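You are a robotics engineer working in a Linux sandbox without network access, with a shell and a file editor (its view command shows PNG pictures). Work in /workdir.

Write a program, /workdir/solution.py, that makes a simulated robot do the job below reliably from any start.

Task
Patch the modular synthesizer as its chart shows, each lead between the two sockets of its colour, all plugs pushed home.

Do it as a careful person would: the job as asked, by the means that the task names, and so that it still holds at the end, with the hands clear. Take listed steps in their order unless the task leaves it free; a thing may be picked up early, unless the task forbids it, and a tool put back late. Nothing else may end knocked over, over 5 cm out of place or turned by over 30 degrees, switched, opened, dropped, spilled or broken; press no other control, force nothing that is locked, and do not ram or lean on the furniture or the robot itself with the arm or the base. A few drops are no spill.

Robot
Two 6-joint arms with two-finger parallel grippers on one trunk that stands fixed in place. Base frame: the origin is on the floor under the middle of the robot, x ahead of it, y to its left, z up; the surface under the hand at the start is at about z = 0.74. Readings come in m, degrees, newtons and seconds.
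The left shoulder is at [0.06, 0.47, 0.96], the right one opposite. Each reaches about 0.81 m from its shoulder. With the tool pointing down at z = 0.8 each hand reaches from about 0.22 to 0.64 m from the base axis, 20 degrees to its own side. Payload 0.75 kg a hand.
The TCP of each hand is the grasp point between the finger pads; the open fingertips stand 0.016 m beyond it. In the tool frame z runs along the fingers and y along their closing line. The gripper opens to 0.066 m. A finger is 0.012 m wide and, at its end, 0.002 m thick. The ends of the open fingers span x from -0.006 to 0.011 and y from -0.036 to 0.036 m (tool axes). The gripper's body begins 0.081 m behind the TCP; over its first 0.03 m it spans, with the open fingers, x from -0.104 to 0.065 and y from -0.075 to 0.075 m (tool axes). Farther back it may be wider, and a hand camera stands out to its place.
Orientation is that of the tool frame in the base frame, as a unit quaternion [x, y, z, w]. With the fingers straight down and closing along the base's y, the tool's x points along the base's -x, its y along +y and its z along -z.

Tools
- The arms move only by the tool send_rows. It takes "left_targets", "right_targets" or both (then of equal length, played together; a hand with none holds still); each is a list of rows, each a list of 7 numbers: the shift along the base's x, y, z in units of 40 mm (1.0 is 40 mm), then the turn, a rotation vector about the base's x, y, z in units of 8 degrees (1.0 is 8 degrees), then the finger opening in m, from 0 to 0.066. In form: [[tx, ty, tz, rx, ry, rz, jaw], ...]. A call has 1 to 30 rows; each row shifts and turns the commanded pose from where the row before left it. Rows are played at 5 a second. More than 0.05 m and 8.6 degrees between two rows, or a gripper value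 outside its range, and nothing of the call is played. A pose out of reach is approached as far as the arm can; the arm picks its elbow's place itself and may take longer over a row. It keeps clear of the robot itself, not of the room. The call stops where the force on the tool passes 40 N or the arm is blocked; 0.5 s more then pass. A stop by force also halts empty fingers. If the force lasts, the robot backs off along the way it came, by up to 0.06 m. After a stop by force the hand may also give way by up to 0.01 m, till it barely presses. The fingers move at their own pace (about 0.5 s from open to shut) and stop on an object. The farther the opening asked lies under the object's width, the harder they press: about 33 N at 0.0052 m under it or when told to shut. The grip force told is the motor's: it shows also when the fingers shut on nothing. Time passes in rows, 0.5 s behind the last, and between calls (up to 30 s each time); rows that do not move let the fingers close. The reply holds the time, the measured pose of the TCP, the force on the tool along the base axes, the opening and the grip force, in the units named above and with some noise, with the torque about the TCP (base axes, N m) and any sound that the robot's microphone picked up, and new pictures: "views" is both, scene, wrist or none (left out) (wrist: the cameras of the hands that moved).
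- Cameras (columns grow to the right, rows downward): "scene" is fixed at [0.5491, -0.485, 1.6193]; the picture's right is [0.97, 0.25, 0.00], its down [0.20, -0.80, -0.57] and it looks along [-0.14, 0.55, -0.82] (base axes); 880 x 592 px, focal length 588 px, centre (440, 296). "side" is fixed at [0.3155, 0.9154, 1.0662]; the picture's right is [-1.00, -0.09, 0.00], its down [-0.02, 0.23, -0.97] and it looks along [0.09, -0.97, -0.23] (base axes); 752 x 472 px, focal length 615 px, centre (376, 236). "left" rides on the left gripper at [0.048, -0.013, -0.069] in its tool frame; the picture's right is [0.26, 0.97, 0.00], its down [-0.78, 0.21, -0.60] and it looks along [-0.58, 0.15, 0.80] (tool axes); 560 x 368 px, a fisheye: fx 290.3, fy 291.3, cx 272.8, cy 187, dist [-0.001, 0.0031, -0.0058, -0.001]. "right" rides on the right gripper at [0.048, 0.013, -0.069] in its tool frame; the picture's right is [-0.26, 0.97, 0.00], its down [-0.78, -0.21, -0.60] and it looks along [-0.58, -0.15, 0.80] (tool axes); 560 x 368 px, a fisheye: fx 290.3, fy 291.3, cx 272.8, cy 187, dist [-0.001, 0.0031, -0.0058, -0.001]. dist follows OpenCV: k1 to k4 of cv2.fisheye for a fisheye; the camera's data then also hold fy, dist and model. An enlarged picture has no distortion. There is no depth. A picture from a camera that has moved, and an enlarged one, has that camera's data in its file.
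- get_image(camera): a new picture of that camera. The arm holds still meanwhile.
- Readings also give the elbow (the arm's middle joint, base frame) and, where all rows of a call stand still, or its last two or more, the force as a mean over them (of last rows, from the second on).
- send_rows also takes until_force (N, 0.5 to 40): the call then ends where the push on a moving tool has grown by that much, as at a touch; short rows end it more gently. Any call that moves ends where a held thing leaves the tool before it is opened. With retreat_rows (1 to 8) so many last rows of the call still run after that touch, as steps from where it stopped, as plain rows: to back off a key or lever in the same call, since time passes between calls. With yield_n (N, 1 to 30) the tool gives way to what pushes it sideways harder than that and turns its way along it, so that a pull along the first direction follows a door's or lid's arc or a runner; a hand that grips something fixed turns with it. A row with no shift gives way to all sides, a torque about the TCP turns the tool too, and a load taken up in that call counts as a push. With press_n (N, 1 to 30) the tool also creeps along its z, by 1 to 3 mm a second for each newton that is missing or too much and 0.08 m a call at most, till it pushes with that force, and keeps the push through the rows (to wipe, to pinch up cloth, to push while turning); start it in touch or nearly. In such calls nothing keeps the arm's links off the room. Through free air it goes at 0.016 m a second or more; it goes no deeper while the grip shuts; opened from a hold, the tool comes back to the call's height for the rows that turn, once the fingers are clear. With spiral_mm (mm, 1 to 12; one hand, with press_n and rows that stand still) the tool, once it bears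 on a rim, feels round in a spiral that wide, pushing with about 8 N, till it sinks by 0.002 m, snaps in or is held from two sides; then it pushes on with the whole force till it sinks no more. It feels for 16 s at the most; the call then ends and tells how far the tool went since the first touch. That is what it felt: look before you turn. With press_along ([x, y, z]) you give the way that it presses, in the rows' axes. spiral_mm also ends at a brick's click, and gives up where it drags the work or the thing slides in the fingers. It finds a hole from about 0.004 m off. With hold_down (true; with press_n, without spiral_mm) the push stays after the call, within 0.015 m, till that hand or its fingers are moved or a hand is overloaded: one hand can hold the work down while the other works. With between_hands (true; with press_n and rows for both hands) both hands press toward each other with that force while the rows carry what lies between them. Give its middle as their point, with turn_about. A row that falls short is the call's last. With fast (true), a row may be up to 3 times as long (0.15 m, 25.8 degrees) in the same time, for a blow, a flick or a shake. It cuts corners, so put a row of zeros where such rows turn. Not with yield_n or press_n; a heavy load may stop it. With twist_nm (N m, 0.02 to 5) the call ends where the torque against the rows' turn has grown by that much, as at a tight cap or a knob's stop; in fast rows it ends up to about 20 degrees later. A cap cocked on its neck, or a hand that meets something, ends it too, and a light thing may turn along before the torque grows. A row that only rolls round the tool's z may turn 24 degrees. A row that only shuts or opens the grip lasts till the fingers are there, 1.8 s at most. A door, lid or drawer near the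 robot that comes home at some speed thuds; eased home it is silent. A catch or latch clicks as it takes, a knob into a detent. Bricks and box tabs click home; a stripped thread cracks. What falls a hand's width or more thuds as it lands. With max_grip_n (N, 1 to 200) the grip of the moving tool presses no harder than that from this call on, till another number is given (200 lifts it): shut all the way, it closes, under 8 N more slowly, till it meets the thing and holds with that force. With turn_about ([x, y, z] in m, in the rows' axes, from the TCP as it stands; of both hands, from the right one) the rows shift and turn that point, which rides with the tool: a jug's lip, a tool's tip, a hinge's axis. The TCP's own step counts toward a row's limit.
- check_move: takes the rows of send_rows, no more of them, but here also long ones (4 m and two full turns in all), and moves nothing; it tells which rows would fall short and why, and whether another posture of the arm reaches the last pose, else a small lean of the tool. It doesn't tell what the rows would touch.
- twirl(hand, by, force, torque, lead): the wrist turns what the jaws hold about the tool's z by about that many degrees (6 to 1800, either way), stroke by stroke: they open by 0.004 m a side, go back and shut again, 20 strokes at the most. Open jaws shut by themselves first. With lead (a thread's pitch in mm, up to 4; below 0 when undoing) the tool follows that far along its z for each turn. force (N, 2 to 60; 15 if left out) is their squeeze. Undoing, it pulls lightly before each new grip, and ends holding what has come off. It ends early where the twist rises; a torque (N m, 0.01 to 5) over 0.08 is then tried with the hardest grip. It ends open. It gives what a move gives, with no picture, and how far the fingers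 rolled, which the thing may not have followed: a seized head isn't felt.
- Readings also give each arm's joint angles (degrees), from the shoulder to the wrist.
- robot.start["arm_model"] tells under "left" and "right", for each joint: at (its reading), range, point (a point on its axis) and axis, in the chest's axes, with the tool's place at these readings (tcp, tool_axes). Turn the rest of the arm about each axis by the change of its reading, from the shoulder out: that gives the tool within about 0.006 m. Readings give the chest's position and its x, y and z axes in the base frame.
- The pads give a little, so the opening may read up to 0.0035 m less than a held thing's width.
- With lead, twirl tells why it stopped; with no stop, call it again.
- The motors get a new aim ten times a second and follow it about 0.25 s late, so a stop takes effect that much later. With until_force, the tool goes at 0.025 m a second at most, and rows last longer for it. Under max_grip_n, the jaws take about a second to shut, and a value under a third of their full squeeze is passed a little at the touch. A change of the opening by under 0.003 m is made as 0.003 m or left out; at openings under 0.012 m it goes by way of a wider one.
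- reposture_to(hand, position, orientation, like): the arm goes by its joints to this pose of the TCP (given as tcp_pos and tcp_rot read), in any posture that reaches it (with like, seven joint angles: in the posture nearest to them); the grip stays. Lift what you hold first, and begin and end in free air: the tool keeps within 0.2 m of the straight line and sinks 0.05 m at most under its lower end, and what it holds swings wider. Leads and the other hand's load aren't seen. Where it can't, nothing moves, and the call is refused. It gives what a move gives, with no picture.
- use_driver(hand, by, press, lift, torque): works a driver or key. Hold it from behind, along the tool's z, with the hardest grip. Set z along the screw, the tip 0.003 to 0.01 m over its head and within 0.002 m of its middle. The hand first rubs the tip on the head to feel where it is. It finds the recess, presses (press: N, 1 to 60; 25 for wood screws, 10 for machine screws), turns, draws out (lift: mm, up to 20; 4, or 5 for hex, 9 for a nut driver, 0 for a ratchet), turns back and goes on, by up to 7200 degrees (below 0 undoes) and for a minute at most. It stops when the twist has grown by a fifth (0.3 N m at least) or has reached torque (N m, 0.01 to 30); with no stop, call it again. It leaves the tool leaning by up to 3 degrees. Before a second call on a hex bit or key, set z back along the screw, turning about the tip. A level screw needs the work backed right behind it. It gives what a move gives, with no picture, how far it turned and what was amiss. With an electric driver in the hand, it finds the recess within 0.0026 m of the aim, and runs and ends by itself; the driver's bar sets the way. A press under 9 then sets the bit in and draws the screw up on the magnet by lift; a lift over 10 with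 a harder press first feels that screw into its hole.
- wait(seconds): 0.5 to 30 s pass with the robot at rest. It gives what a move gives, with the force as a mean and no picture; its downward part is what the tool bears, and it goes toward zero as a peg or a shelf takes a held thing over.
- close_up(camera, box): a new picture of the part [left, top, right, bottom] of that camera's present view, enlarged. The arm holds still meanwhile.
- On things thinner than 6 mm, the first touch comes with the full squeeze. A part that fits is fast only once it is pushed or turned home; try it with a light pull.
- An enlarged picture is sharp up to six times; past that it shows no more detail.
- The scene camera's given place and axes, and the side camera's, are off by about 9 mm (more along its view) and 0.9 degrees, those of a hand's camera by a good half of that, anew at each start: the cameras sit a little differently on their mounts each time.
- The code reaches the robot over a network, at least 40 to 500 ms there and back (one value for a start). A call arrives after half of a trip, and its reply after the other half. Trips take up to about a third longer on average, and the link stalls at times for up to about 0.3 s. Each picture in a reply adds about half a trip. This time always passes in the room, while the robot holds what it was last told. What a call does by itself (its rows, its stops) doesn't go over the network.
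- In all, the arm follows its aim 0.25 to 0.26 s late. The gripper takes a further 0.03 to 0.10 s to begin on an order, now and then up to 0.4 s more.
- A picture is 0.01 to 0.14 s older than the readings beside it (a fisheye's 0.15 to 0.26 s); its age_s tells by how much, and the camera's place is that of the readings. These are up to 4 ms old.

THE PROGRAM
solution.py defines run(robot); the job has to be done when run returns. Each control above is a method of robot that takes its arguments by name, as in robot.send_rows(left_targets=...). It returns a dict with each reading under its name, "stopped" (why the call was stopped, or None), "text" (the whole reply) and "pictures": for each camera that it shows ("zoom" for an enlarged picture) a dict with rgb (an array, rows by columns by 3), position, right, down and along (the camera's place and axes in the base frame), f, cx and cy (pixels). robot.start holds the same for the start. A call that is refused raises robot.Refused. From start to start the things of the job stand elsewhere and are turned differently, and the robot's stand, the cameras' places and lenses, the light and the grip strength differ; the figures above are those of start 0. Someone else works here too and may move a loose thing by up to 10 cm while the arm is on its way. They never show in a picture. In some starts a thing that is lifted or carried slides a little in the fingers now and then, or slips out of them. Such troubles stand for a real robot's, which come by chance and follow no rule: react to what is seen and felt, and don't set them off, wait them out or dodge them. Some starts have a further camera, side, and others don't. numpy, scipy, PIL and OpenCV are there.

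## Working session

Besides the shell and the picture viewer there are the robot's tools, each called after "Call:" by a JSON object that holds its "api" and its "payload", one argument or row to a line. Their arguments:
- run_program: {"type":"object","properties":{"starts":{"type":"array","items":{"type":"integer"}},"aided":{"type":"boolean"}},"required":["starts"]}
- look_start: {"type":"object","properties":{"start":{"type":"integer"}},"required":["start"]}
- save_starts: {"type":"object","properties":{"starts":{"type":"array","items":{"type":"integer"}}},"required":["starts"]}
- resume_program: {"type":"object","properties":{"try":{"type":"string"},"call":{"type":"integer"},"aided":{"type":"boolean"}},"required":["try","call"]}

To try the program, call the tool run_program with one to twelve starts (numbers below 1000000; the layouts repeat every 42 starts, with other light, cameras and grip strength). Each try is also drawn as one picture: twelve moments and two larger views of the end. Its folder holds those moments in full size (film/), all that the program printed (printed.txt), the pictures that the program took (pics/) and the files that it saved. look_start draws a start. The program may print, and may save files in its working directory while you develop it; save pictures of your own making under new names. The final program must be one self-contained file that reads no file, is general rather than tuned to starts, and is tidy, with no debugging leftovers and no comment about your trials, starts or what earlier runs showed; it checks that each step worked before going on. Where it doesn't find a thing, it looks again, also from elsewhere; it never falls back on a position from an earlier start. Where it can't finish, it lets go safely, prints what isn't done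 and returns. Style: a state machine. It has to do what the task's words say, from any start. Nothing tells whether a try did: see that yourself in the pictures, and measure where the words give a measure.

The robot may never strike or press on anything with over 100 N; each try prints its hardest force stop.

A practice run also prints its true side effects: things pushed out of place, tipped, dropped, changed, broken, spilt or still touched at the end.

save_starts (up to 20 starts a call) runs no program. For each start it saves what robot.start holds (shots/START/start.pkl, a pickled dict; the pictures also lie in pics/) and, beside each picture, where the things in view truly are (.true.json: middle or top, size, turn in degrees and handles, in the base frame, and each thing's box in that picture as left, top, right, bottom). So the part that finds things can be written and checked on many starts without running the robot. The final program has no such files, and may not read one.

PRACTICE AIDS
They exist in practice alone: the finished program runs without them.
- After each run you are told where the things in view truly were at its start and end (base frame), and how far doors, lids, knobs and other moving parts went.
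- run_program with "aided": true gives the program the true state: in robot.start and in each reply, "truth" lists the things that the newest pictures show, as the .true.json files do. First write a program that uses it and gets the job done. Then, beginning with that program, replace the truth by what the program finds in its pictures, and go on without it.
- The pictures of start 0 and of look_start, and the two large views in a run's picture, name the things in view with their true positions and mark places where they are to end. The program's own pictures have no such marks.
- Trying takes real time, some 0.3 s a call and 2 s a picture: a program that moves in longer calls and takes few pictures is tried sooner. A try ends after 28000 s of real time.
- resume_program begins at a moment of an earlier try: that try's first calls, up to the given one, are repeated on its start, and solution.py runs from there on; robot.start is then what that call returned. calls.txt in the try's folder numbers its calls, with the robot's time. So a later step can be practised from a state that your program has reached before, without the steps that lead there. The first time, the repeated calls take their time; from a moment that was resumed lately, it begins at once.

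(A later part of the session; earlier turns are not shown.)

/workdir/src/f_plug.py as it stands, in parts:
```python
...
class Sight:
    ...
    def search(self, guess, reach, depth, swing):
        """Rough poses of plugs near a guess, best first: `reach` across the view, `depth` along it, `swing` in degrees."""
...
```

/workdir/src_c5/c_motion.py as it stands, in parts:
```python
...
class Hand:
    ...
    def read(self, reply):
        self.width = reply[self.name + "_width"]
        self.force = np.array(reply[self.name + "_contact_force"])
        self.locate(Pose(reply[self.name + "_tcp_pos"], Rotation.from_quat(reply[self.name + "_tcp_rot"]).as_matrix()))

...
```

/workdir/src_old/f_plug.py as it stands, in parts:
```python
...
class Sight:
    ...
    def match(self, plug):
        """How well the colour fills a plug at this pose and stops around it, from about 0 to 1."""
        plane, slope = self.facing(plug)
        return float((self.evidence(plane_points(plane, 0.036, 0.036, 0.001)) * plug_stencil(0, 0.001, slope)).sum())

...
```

```bash
cd /workdir && cp -r src src_c7a && cat > sb.py <<'EOF'
"sb.py RUN pattern [lines]: notes before each setback that matches"
import sys,glob,re
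run,pat=sys.argv[1:3]; k=int(sys.argv[3]) if len(sys.argv)>3 else 99
for f in sorted(glob.glob(f'runs/{run}*/notes.txt')):
    L=open(f).read().split('\n')
    for i,l in enumerate(L):
        if l.startswith('!!') and re.search(pat,l):
            j=i
            while not re.match(r'\d+ ',L[j]): j-=1
            print('==',f.split('/')[1],L[j]); print('\n'.join(x[:130] for x in L[max(j+1,i-k):i+1]))
EOF
cat > t45.py <<'EOF'
import glob,re,sys,numpy as np
for f in sorted(glob.glob(f'runs/{sys.argv[1]}*/notes.txt')):
    for blk in re.split(r'\n(?=\d+ )',open(f).read()):
        h=blk.split('\n')[0].split()
        if h[1]!='catch': continue
        m=re.search(r'catch \S+ \[.*?\] \[(.*?)\] (\S+) (\S+)',blk); o=re.search(r'(\d+) hanging off by \[(.*?)\] \[(.*?)\]',blk)
        if not o: continue
        ax=np.array(o[3].split(),float); hd=np.radians(float(m[2])); fw=np.array([np.cos(hd),np.sin(hd),0]); lf=np.array([-np.sin(hd),np.cos(hd),0]); off=np.array(o[2].split(),float)
        print(f[14:-10].ljust(2),o[1],h[2][:3],'L' if 'left' in blk else 'R','lean',m[3][:2],f'tilt f{np.degrees(ax@fw):.0f} l{np.degrees(ax@lf):.0f} off f{off@fw:.0f} l{off@lf:.0f} z{off[2]:.0f}','w',blk.count('watch'),*['('+' '.join(f'{float(v):.0f}' for v in t.split())+')' for t in re.findall(r'take 0.0 \[(.*?)\]',blk)],*re.findall(r'held \w+ \[.*?\] (\S+)',blk),'FAIL' if '!!' in blk else '')
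EOF
python3 t45.py 028
```

```text
16 17 pin R lean 24 tilt f-4 l-2 off f-0 l-19 z8 w 3 (2 -0 0) 22.4 
16 61 pur L lean 30 tilt f2 l-6 off f23 l0 z10 w 3 (3 -2 -0) (1 -1 1) FAIL
16 128 whi L lean 34 tilt f-1 l-4 off f2 l11 z18 w 3 (2 -2 3) (-1 2 -1) 33.2 
16 210 whi L lean 34 tilt f12 l5 off f6 l26 z11 w 3 (4 -0 -1) (-1 -2 0) 36.2 
16 252 ora R lean 30 tilt f6 l0 off f-3 l2 z9 w 3 (-0 -0 -2) (1 -0 -2) 30.7 
16 305 red L lean 24 tilt f0 l-5 off f1 l1 z-0 w 3 (-4 -6 3) (2 2 2) (3 3 -4) 26.2 
16 344 yel L lean 24 tilt f1 l6 off f12 l7 z0 w 3 (8 3 -1) (5 0 0) (2 1 -1) 24.8 
16 389 blu L lean 30 tilt f-2 l-7 off f21 l-8 z8 w 3 (1 3 -0) 29.8 
2  19 pur R lean 24 tilt f1 l-6 off f20 l-11 z-2 w 3 (8 -1 -1) (8 2 -0) (8 6 0) FAIL
2  27 pur R lean 24 tilt f1 l-6 off f18 l-21 z-1 w 3 (8 1 -1) (3 2 1) (3 2 -0) 23.6 
2  69 whi R lean 34 tilt f7 l0 off f35 l-9 z-0 w 3 (3 -4 -1) (2 3 -1) (1 1 0) 32.1 
2  114 pin R lean 27 tilt f-2 l-5 off f14 l-12 z17 w 3 (1 2 2) (2 -0 0) 25.2 
2  162 ora R lean 27 tilt f-6 l-4 off f14 l-14 z-4 w 4 (-1 -1 3) (4 0 1) (-1 0 -2) 26.6 
2  197 red L lean 24 tilt f-3 l-4 off f10 l7 z14 w 5 (8 8 -2) (1 3 1) (-8 -0 -1) FAIL
2  207 red L lean 24 tilt f-0 l-12 off f15 l-28 z0 w 5 (7 -10 4) (5 4 -2) (1 2 -4) 26.3 
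2  248 yel L lean 24 tilt f2 l5 off f1 l4 z1 w 3 (14 2 -2) (9 2 -2) (13 -3 -2) FAIL
2  256 yel L lean 24 tilt f6 l4 off f-8 l-2 z-2 w 3 (7 1 -4) (5 -1 -3) (7 -1 -4) FAIL
2  264 yel L lean 24 tilt f-1 l4 off f-3 l-9 z6 w 3 (4 -0 -2) (1 -0 -1) 25.8 
2  306 blu L lean 30 tilt f-4 l-4 off f12 l-8 z10 w 3 (1 2 1) 31.6 
4  22 pin L lean 27 tilt f5 l-1 off f29 l5 z-12 w 3 (2 3 -1) 27.1 
4  60 pur L lean 24 tilt f0 l-6 off f13 l-2 z10 w 3 (3 3 -0) (2 2 -0) (1 1 0) 26.5 
4  102 whi L lean 27 tilt f-6 l0 off f5 l16 z12 w 3 (3 1 1) (-1 0 -0) 26.9 
4  135 ora L lean 24 tilt f-4 l4 off f14 l21 z4 w 3 (1 1 3) (1 1 3) (1 1 2) 22.2 
4  173 red L lean 24 tilt f1 l-6 off f2 l3 z6 w 4 (-3 -10 14) (4 14 -10) (-2 -1 -0) 26.8 
4  207 yel L lean 24 tilt f-3 l4 off f7 l23 z-5 w 3 (2 -1 -0) 21.2 
4  243 blu L lean 30 tilt f-3 l-5 off f5 l9 z1 w 3 (0 4 2) (2 1 -0) 28.7 
6  16 whi L lean 30 tilt f-2 l3 off f-17 l-4 z4 w 3 (4 1 -2) (-1 -0 1) 32.3 
6  55 pur R lean 24 tilt f3 l5 off f-6 l2 z6 w 3 (5 2 -1) (6 -2 -1) (7 -1 -2) FAIL
6  63 pur R lean 24 tilt f-3 l5 off f-4 l-1 z9 w 4 (-1 -5 1) (-4 2 -4) (-3 -2 -2) 25.0 
6  98 pin R lean 27 tilt f-3 l-8 off f-1 l-11 z7 w 3 (3 1 3) (2 -0 -0) 27.1 
6  140 ora R lean 24 tilt f-6 l0 off f-5 l2 z8 w 3 (1 -3 0) 23.3 
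6  182 red L lean 24 tilt f4 l-3 off f23 l5 z4 w 3 (6 6 -1) (8 4 -3) (8 4 -3) FAIL
6  190 red L lean 24 tilt f5 l-1 off f8 l17 z-8 w 3 (6 0 -1) (6 2 -1) (7 1 -2) FAIL
6  198 red L lean 24 tilt f1 l-5 off f18 l7 z7 w 4 (6 4 4) (8 2 0) (6 4 -0) FAIL
6  207 red L lean 24 tilt f0 l-7 off f8 l-9 z-5 w 4 (2 10 -2) (-0 1 -3) (2 2 -2) 15.9 
6  247 yel L lean 24 tilt f-3 l-2 off f6 l12 z-1 w 3 (8 4 2) (6 3 -1) (2 -0 2) FAIL
6  255 yel L lean 24 tilt f-3 l-6 off f-2 l-18 z1 w 3 (3 1 -2) (2 3 -1) 25.2 
6  304 blu L lean 30 tilt f-5 l3 off f-16 l23 z-0 w 3 (-1 -2 1) 33.4 
7  16 pin R lean 24 tilt f2 l-5 off f7 l6 z12 w 3 (8 -2 -1) (3 -2 -1) (4 1 0) 25.0 
7  66 whi L lean 24 tilt f-1 l6 off f11 l2 z5 w 3 (3 -0 3) (2 0 1) 24.7 
7  110 pur L lean 27 tilt f3 l-2 off f23 l8 z10 w 3 (5 2 -3) (2 10 -4) (-3 10 -3) FAIL
7  118 pur L lean 27 tilt f-0 l-5 off f16 l1 z7 w 3 (5 1 -2) (4 1 -0) (1 -0 1) 28.1 
7  152 ora L lean 30 tilt f4 l3 off f14 l-1 z3 w 3 (1 1 2) 28.6 
7  193 red L lean 24 tilt f4 l-4 off f7 l1 z5 w 4 (4 6 -1) (-1 4 -2) (-4 2 2) 27.4 
7  237 yel L lean 24 tilt f2 l6 off f-2 l6 z0 w 3 (10 0 -4) (7 1 -4) (8 -0 -2) FAIL
7  245 yel L lean 24 tilt f3 l6 off f-8 l12 z3 w 3 (11 -3 -6) (8 -2 -4) (11 -5 -4) FAIL
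7  253 yel L lean 24 tilt f3 l5 off f-1 l4 z-11 w 5 (11 -2 -4) (11 -7 -2) (8 -4 -3) FAIL
7  263 yel R lean 24 tilt f7 l12 off f34 l29 z10 w 0 FAIL
8  24 whi R lean 24 tilt f4 l4 off f12 l-12 z-6 w 4 (10 -2 -4) (6 -2 -3) (9 -5 -5) FAIL
8  33 whi R lean 24 tilt f4 l4 off f12 l-7 z18 w 3 (8 -4 -2) (5 -2 -2) (8 -6 -5) FAIL
8  41 whi R lean 24 tilt f3 l6 off f8 l-7 z-2 w 3 (10 1 -4) (0 -1 1) 24.4 
8  85 pur R lean 27 tilt f-5 l0 off f-31 l-10 z-0 w 3 (-2 2 -0) (1 -1 -2) 27.6 
8  122 pin R lean 27 tilt f-0 l-5 off f2 l-7 z6 w 3 (2 2 4) (0 -0 -0) 27.5 
8  164 ora R lean 24 tilt f-5 l2 off f8 l-12 z12 w 3 (-1 -1 0) 23.2 
8  203 red L lean 24 tilt f-2 l-5 off f-6 l11 z10 w 3 (4 1 -1) (-1 -1 1) 32.4 
8  247 yel R lean 27 tilt f-6 l1 off f8 l-11 z16 w 3 (2 -2 0) 25.9 
8  294 blu L lean 34 tilt f5 l-1 off f18 l22 z-0 w 3 (-0 2 2) 39.6 
```

```bash
cd /workdir && wc -l src/*.py && ls
```

```text
   178 src/a_base.py
    48 src/b_arm.py
   189 src/c_motion.py
   101 src/e_sight.py
   212 src/f_plug.py
   129 src/g_panel.py
    46 src/g_sheet.py
   209 src/h_room.py
   274 src/i_plans.py
   180 src/j_work.py
   379 src/k_job.py
  1945 total
__pycache__
calls.py
dbg.py
dev.py
devlog.py
ed.py
evalset.py
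exp.py
fake.out
fake.py
layouts.pkl
lib.py
mont.py
ov.py
pics
pics.py
pk2.py
runs
sb.py
shots
solution.py
src
src_c3
src_c4
src_c5
src_c7a
src_old
start0
t1.py
t10.py
t11.py
t12.py
t13.py
t14.py
t15.py
t16.py
t17.py
t2.py
t20.py
t21.py
t22.py
t23.py
t3.py
t30.py
t31.py
t32.py
t4.py
t40.py
t41.py
t42.py
t43.py
t44.py
t45.py
t5.py
t6.py
t7.py
t8.py
t9.py
v
vis.py
```

```bash
cd /workdir && cat src/a_base.py src/b_arm.py src/c_motion.py
```

```text
import contextlib
import functools
import itertools
import math

import cv2
import numpy as np
from scipy import ndimage
from scipy.optimize import least_squares
from scipy.spatial.transform import Rotation

HANDS = ("left", "right")
SIDE = {"left": 1, "right": -1}
OTHER = {"left": "right", "right": "left"}
UP = np.array([0.0, 0.0, 1.0])
CHANCE = np.random.default_rng(1)


def vec(*values):
    return np.array(values, float)


def norm(v):
    return float(np.linalg.norm(v))


def length(v):
    return np.linalg.norm(v, axis=-1)


def over(x):
    return np.maximum(x, 0)


def ramp(x, low, high):
    return np.clip((x - low) / (high - low), 0, 1)


def unit(v):
    return v / np.maximum(np.linalg.norm(v, axis=-1, keepdims=True), 1e-12)


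def turn(rotvec):
    return Rotation.from_rotvec(rotvec).as_matrix()


def rotvec_of(matrix):
    return Rotation.from_matrix(matrix).as_rotvec()


def rot_about(axis, angle):
    """Rotation matrices about one coordinate axis, for an angle or an array of angles."""
    i, j = (axis + 1) % 3, (axis + 2) % 3
    matrix = np.zeros(np.shape(angle) + (3, 3))
    matrix[..., axis, axis] = 1
    matrix[..., i, i] = matrix[..., j, j] = np.cos(angle)
    matrix[..., j, i] = np.sin(angle)
    matrix[..., i, j] = -matrix[..., j, i]
    return matrix


rot_x, rot_y, rot_z = (functools.partial(rot_about, axis) for axis in range(3))


def turn_onto(a, b):
    """The smallest rotation that takes direction a to direction b."""
    axis = np.cross(a, b)
    return turn(unit(axis) * math.atan2(norm(axis), a @ b))


def degrees_between(a, b):
    return math.degrees(math.atan2(norm(np.cross(a, b)), a @ b))


def compass(heading):
    return vec(math.cos(math.radians(heading)), math.sin(math.radians(heading)), 0)


def heading_of(v):
    return math.degrees(math.atan2(v[1], v[0]))


def tool(heading, tilt=0.0):
    """Tool axes with the fingers tilted from straight down toward the heading, the camera behind."""
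    return rot_z(np.radians(heading)) @ rot_y(math.pi - np.radians(tilt))


class Pose:
    """A rigid frame, or an array of them: origin p and axes R."""

    def __init__(self, p, R):
        self.p, self.R = np.array(p, float), np.array(R, float)

    def __matmul__(self, other):
        return Pose(self.p + (self.R @ other.p[..., None])[..., 0], self.R @ other.R)

    def __getitem__(self, index):
        return Pose(self.p[index], self.R[index])

    @property
    def z(self):
        return self.R[..., 2]

    def inverse(self):
        back = np.swapaxes(self.R, -1, -2)
        return Pose(-(back @ self.p[..., None])[..., 0], back)

    def ahead(self, distance):
        """The same frame moved along its own z."""
        return Pose(self.p + np.asarray(distance)[..., None] * self.z, self.R)

    def world(self, points):
        return np.asarray(points) @ self.R.T + self.p

    def spread(self, points):
        """A list of points placed in each of an array of frames."""
        return points @ np.swapaxes(self.R, -1, -2) + self.p[..., None, :]

    def local(self, points):
        return (np.asarray(points) - self.p) @ self.R

    def shifted(self, by):
        return Pose(self.p + by, self.R)

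    def toward(self, other, part):
        return Pose(self.p + part * (other.p - self.p), turn(part * rotvec_of(other.R @ self.R.T)) @ self.R)

    def gap(self, other):
        """Distance in m and angle in degrees to another pose."""
        return norm(other.p - self.p), math.degrees(norm(rotvec_of(other.R @ self.R.T)))


class Camera:
    """One picture with the geometry of the camera that took it."""

    def __init__(self, picture):
        u, _, vt = np.linalg.svd(np.array([picture["right"], picture["down"], picture["along"]], float).T)
        self.pose = Pose(picture["position"], u @ vt)
        self.focal = vec(picture["f"], picture.get("fy", picture["f"]))
        self.centre = vec(picture["cx"], picture["cy"])
        self.dist = picture["dist"] if picture.get("model") == "fisheye" else None
        self.rgb = np.ascontiguousarray(picture["rgb"])

    def project(self, points):
        c = self.pose.local(points)
        if self.dist is None:
            scale = 1 / np.maximum(c[..., 2], 1e-4)
        else:
            radius = np.hypot(c[..., 0], c[..., 1]) + 1e-12
            angle = np.arctan2(radius, c[..., 2])
            scale = angle * np.polyval([*self.dist[::-1], 1], angle ** 2) / radius
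        return c[..., :2] * scale[..., None] * self.focal + self.centre

    def rays(self, pixels):
        """View directions of the pixels of an undistorted picture."""
        xy = (np.asarray(pixels, float) - self.centre) / self.focal
        return unit(np.concatenate([xy, np.ones_like(xy[..., :1])], -1)) @ self.pose.R.T

    def sees(self, points, margin=2):
        uv = self.project(points)
        return np.all((uv > margin) & (uv < vec(*self.rgb.shape[1::-1]) - 1 - margin), -1)

    def sample(self, image, points):
        return pixels_at(image, self.project(points))


def pixels_at(image, uv):
    """Interpolated values of an image at any array of pixel positions, zero outside it."""
    flat = np.clip(uv.reshape(-1, 2), -9, 9999).astype(np.float32)
    padded = np.pad(flat, ((0, -len(flat) % 1024), (0, 0))).reshape(-1, 1024, 2)
    values = cv2.remap(image, padded, None, cv2.INTER_LINEAR).reshape(-1, *image.shape[2:])
    return values[:len(flat)].reshape(*uv.shape[:-1], *image.shape[2:])


def plane_points(pose, half_x, half_y, step):
    xs = np.arange(-round(half_x / step), round(half_x / step) + 1) * step
    ys = np.arange(-round(half_y / step), round(half_y / step) + 1) * step
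    return pose.p + xs[:, None, None] * pose.R[:, 0] + ys[None, :, None] * pose.R[:, 1]
class Arm:
    """Closed-form kinematics of one arm, for single postures or arrays of them."""

    UPPER, OFFSET, FORE, HAND = 0.3, 0.0595, 0.3, 0.2
    REAL_JOINTS = [0, 1, 3, 4, 5, 6]

    def __init__(self, start, name):
        model = start["arm_model"][name]
        self.shoulder = np.array(model["point"][1]) + start["chest position"]
        self.low, self.high = np.radians(model["range"])[self.REAL_JOINTS].T
        self.low[2], self.low[4] = math.radians(25), math.radians(8)  # elbow and wrist stay bent to one side
        self.sign = -SIDE[name]

    def links(self, q):
        """The elbow, the wrist and the tool's pose at these joint angles."""
        q = np.moveaxis(q, -1, 0)
        upper = rot_z(self.sign * q[0]) @ rot_y(q[1])
        fore = upper @ rot_y(q[2])
        axes = fore @ rot_z(self.sign * q[3]) @ rot_y(q[4]) @ rot_z(self.sign * q[5])
        elbow = self.shoulder + upper @ vec(self.OFFSET, 0, self.UPPER)
        wrist = elbow + self.FORE * fore[..., 2]
        return elbow, wrist, Pose(wrist, axes).ahead(self.HAND)

    def forward(self, q):
        return self.links(q)[2]

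    def posture(self, pose):
        """The joint angles for a pose. Out of reach, the elbow's angle goes on falling below its limit."""
        reach = pose.ahead(-self.HAND).p - self.shoulder
        upper, distance = math.hypot(self.UPPER, self.OFFSET), length(reach)
        swing = np.arctan2(reach[..., 1], reach[..., 0])
        crank = math.atan2(self.OFFSET, self.UPPER)
        bend = np.arccos(np.clip((distance ** 2 - upper ** 2 - self.FORE ** 2) / (2 * upper * self.FORE), -1, 1))
        lift = (np.arctan2(length(reach[..., :2]), reach[..., 2]) - crank
                - np.arctan2(self.FORE * np.sin(bend), upper + self.FORE * np.cos(bend)))
        W = np.swapaxes(rot_z(swing) @ rot_y(lift + bend + crank), -1, -2) @ pose.R
        return np.stack([self.sign * swing, lift, bend + crank - 10 * over(distance - upper - self.FORE),
                         self.sign * np.arctan2(W[..., 1, 2], W[..., 0, 2]), np.arccos(np.clip(W[..., 2, 2], -1, 1)),
                         self.sign * np.arctan2(W[..., 2, 1], -W[..., 2, 0])], -1)

    def torques(self, q, point, force):
        """The joints' torques that put a force on a point that rides with the tool."""
        moved = self.forward(q + 1e-6 * np.eye(6)).spread(self.forward(q).local(point)[None])[:, 0]
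        return (moved - point) @ force / 1e-6

    def strain(self, q, margin=14):
        """By how many degrees the joints come nearer to their limits than the margin."""
        return over(margin - np.degrees(np.minimum(q - self.low, self.high - q))).sum(-1)
OPEN = 0.066


class Setback(Exception):
    """A step did not work; the state machine looks again and recovers."""


class Hand:
    """One arm with its readings, the slack in its joints and the plug that it holds."""

    DEAD_BAND = np.radians([0.17, 0.76, 0.42, 0.18, 0.2, 0.2])
    BREAKAWAY = np.radians([0.09, 0.13, 0.14, 0.22, 0.25, 0.25])
    STIFFNESS = vec(65, 255, 385, 80, 130, 35)

    def __init__(self, start, name):
        self.name, self.arm = name, Arm(start, name)
        self.offsets, self.slack, self.lens_shift = np.zeros(6), np.zeros(6), np.zeros(3)
        self.gains = np.ones(3, np.float32)
        self.jaw = OPEN
        self.hold, self.held = None, None
        self.read(start)
        self.fisheye = Camera(start["pictures"][name])
        self.mount = self.pose.inverse() @ self.fisheye.pose

    def read(self, reply):
        self.width = reply[self.name + "_width"]
        self.force = np.array(reply[self.name + "_contact_force"])
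        self.locate(Pose(reply[self.name + "_tcp_pos"], Rotation.from_quat(reply[self.name + "_tcp_rot"]).as_matrix()))

    def locate(self, told):
        """Take the tool's pose as the motors tell it, and correct it by the joints' offsets."""
        self.q = self.arm.posture(told) + self.offsets
        self.pose = self.arm.forward(self.q)

    @property
    def eye(self):
        return self.pose @ self.mount.shifted(self.lens_shift)

    @property
    def plug(self):
        return self.pose @ self.held

    def rows(self, path):
        """Rows that lead along the joint path; they cross each joint's dead band where it reverses."""
        slacks, slack = [self.slack], np.zeros(6)
        for change in np.diff([self.q, *path], axis=0):
            slack = np.clip(slack + change / self.BREAKAWAY, -1, 1)
            slacks.append(slack)
        return self.steps(np.array([self.q, *path]) + np.array(slacks) * self.DEAD_BAND), slack

    def steps(self, aims):
        """Rows that take the motors' aim from each of these postures to the next."""
        poses = self.arm.forward(aims - self.offsets)
        turns = rotvec_of(poses.R[1:] @ np.swapaxes(poses.R[:-1], 1, 2))
        return np.c_[np.diff(poses.p, axis=0) / 0.04, np.degrees(turns) / 8, np.full(len(turns), self.jaw)]

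    def still(self, count):
        return [[0] * 6 + [self.jaw]] * count

    def note_slack(self, before, goal, slack):
        """Work out where in its dead band each joint has come to rest."""
        moved = self.q - before
        left_over = slack + (goal - self.q) / self.DEAD_BAND
        if np.abs(moved).max() > math.radians(8):
            self.slack = slack
        else:
            trust = np.where(np.abs(moved) > self.BREAKAWAY, 0.55, 0.2)
            self.slack = left_over + trust * (np.clip(moved / self.BREAKAWAY, -1, 1) - left_over)


def eased(count):
    """Parts of a way for so many rows, with a gentle start and end."""
    t = np.arange(1, count + 1) / count
    return t if count < 4 else t - 0.8 * np.sin(math.tau * t) / math.tau


def straight(hand, goals):
    """The joint route on which the tool goes straight to each of the goals in turn."""
    poses = [hand.pose]
    for goal in goals:
        distance, angle = poses[-1].gap(goal)
        poses += [poses[-1].toward(goal, part) for part in np.linspace(0, 1, 2 + int(max(distance / 0.015, angle / 4)))[1:]]
    route = np.array([hand.arm.posture(pose) for pose in poses])
    strain = hand.arm.strain(route, margin=3)
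    if strain.max() > strain[0] + 0.5 or np.abs(np.diff(route, axis=0)).max() > 0.8:
        raise Setback(f"the {hand.name} hand cannot reach its aim")
    return route


class Rig:
    """Both arms and their cameras."""

    def __init__(self, robot):
        self.robot = robot
        self.hands = [Hand(robot.start, name) for name in HANDS]
        self.scene = Camera(robot.start["pictures"]["scene"])
        self.snaps = 0

    def take(self, reply):
        """Take in the readings of a reply."""
        self.snaps += "snap" in str(reply.get("heard"))
        for hand in self.hands:
            hand.read(reply)
        for hand in self.hands:
            if hand.hold and hand.width < 0.0025:
                hand.hold = None
                raise Setback(f"the plug slipped out of the {hand.name} hand")

    def send(self, rows):
        """Play rows for one or both hands."""
        reply = self.robot.send_rows(**{hand.name + "_targets": targets for hand, targets in rows.items()})
        if reply["stopped"]:
            for hand in rows:
                hand.slack = np.zeros(6)
        self.take(reply)
        if reply["stopped"]:
            raise Setback(reply["stopped"])

    def wait(self, seconds):
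        self.take(self.robot.wait(seconds=seconds))

    def play(self, paths):
        """Go along joint paths of equal length, and let the arms come to rest."""
        plans = {hand: (hand.q, *hand.rows(path)) for hand, path in paths.items()}
        longest = np.max([np.maximum(length(rows[:, :3]) / 1.24, length(rows[:, 3:6]) / 1.07)
                          for _, rows, _ in plans.values()], axis=0)
        pieces = np.ceil(longest + 1e-9).astype(int)
        targets = {}
        for hand, (_, rows, _) in plans.items():
            rows[:, :6] /= pieces[:, None]
            targets[hand] = np.repeat(rows, pieces, axis=0).tolist() + hand.still(2)
        for first in range(0, pieces.sum() + 2, 30):
            self.send({hand: rows[first:first + 30] for hand, rows in targets.items()})
        for hand, (before, _, slack) in plans.items():
            hand.note_slack(before, paths[hand][-1], slack)

    def follow(self, routes, speed=1.0):
        """Go along joint routes together, at an eased pace."""
        marks = {}
        for hand, route in routes.items():
            poses = hand.arm.forward(route)
            gaps = np.array([poses[i].gap(poses[i + 1]) for i in range(len(route) - 1)]) / (0.024, 4.4)
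            swings = np.degrees(np.abs(np.diff(route, axis=0)).max(1)) / 7
            marks[hand] = np.r_[0, np.cumsum(np.maximum(gaps.max(1), swings) + 1e-6)] / speed
        total = math.ceil(max(mark[-1] for mark in marks.values()))
        legs = math.ceil(total / 26)
        for leg in range(legs):
            parts = (leg + eased(math.ceil(total / legs))) / legs
            self.play({hand: np.array([np.interp(parts * marks[hand][-1], marks[hand], joint) for joint in route.T]).T
                       for hand, route in routes.items()})

    def go(self, hand, *goals, speed=1.0):
        """Move one tool straight to each pose in turn."""
        self.follow({hand: straight(hand, goals)}, speed)

    def grip(self, hand, opening, rows=1):
        hand.jaw = opening
        self.send({hand: hand.still(rows)})

    def push_down(self, hand, pose, force):
        """Push the held plug straight down from a pose: each joint aims beyond it by what that force bends it."""
        torques = hand.arm.torques(hand.q, hand.plug.p, -force * UP)
        aim = hand.arm.posture(pose) + torques / hand.STIFFNESS + 0.8 * np.clip(2 * torques, -1, 1) * hand.DEAD_BAND
        self.send({hand: hand.steps(np.linspace(hand.q + hand.slack * hand.DEAD_BAND, aim, 5)).tolist() + hand.still(2)})
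        hand.slack = (aim - hand.q) / hand.DEAD_BAND

    def overview(self, point, radius):
        """An enlarged picture from the scene camera of what lies within a radius of a point."""
        size = vec(*self.scene.rgb.shape[1::-1])
        middle, half = np.clip(self.scene.project(point), 0, size), self.scene.focal[0] * radius / norm(point - self.scene.pose.p)
        return self.close_up("scene", [*np.maximum(middle - half, 0), *np.minimum(middle + half, size)])

    def close_up(self, camera, box):
        return Camera(self.robot.close_up(camera=camera, box=[int(edge) for edge in box])["pictures"]["zoom"])

    def picture(self, hand, box):
        """An enlarged picture of a part of the hand's view, with the camera at its corrected place."""
        camera = self.close_up(hand.name, box)
        hand.locate(camera.pose @ hand.mount.inverse())
        camera.pose = hand.eye
        return camera

    def look(self, hand, point, radius):
        """An enlarged picture of what lies within a radius of a point."""
        hand.fisheye.pose = hand.eye
        height, width = hand.fisheye.rgb.shape[:2]
        half = np.clip(hand.fisheye.focal[0] * math.atan2(radius, norm(point - hand.eye.p)), 45, 200)
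        u, v = np.clip(hand.fisheye.project(point), 10, (width - 10, height - 10))
        return self.picture(hand, [max(u - half, 0), max(v - half, 0), min(u + half, width), min(v + half, height)])
```

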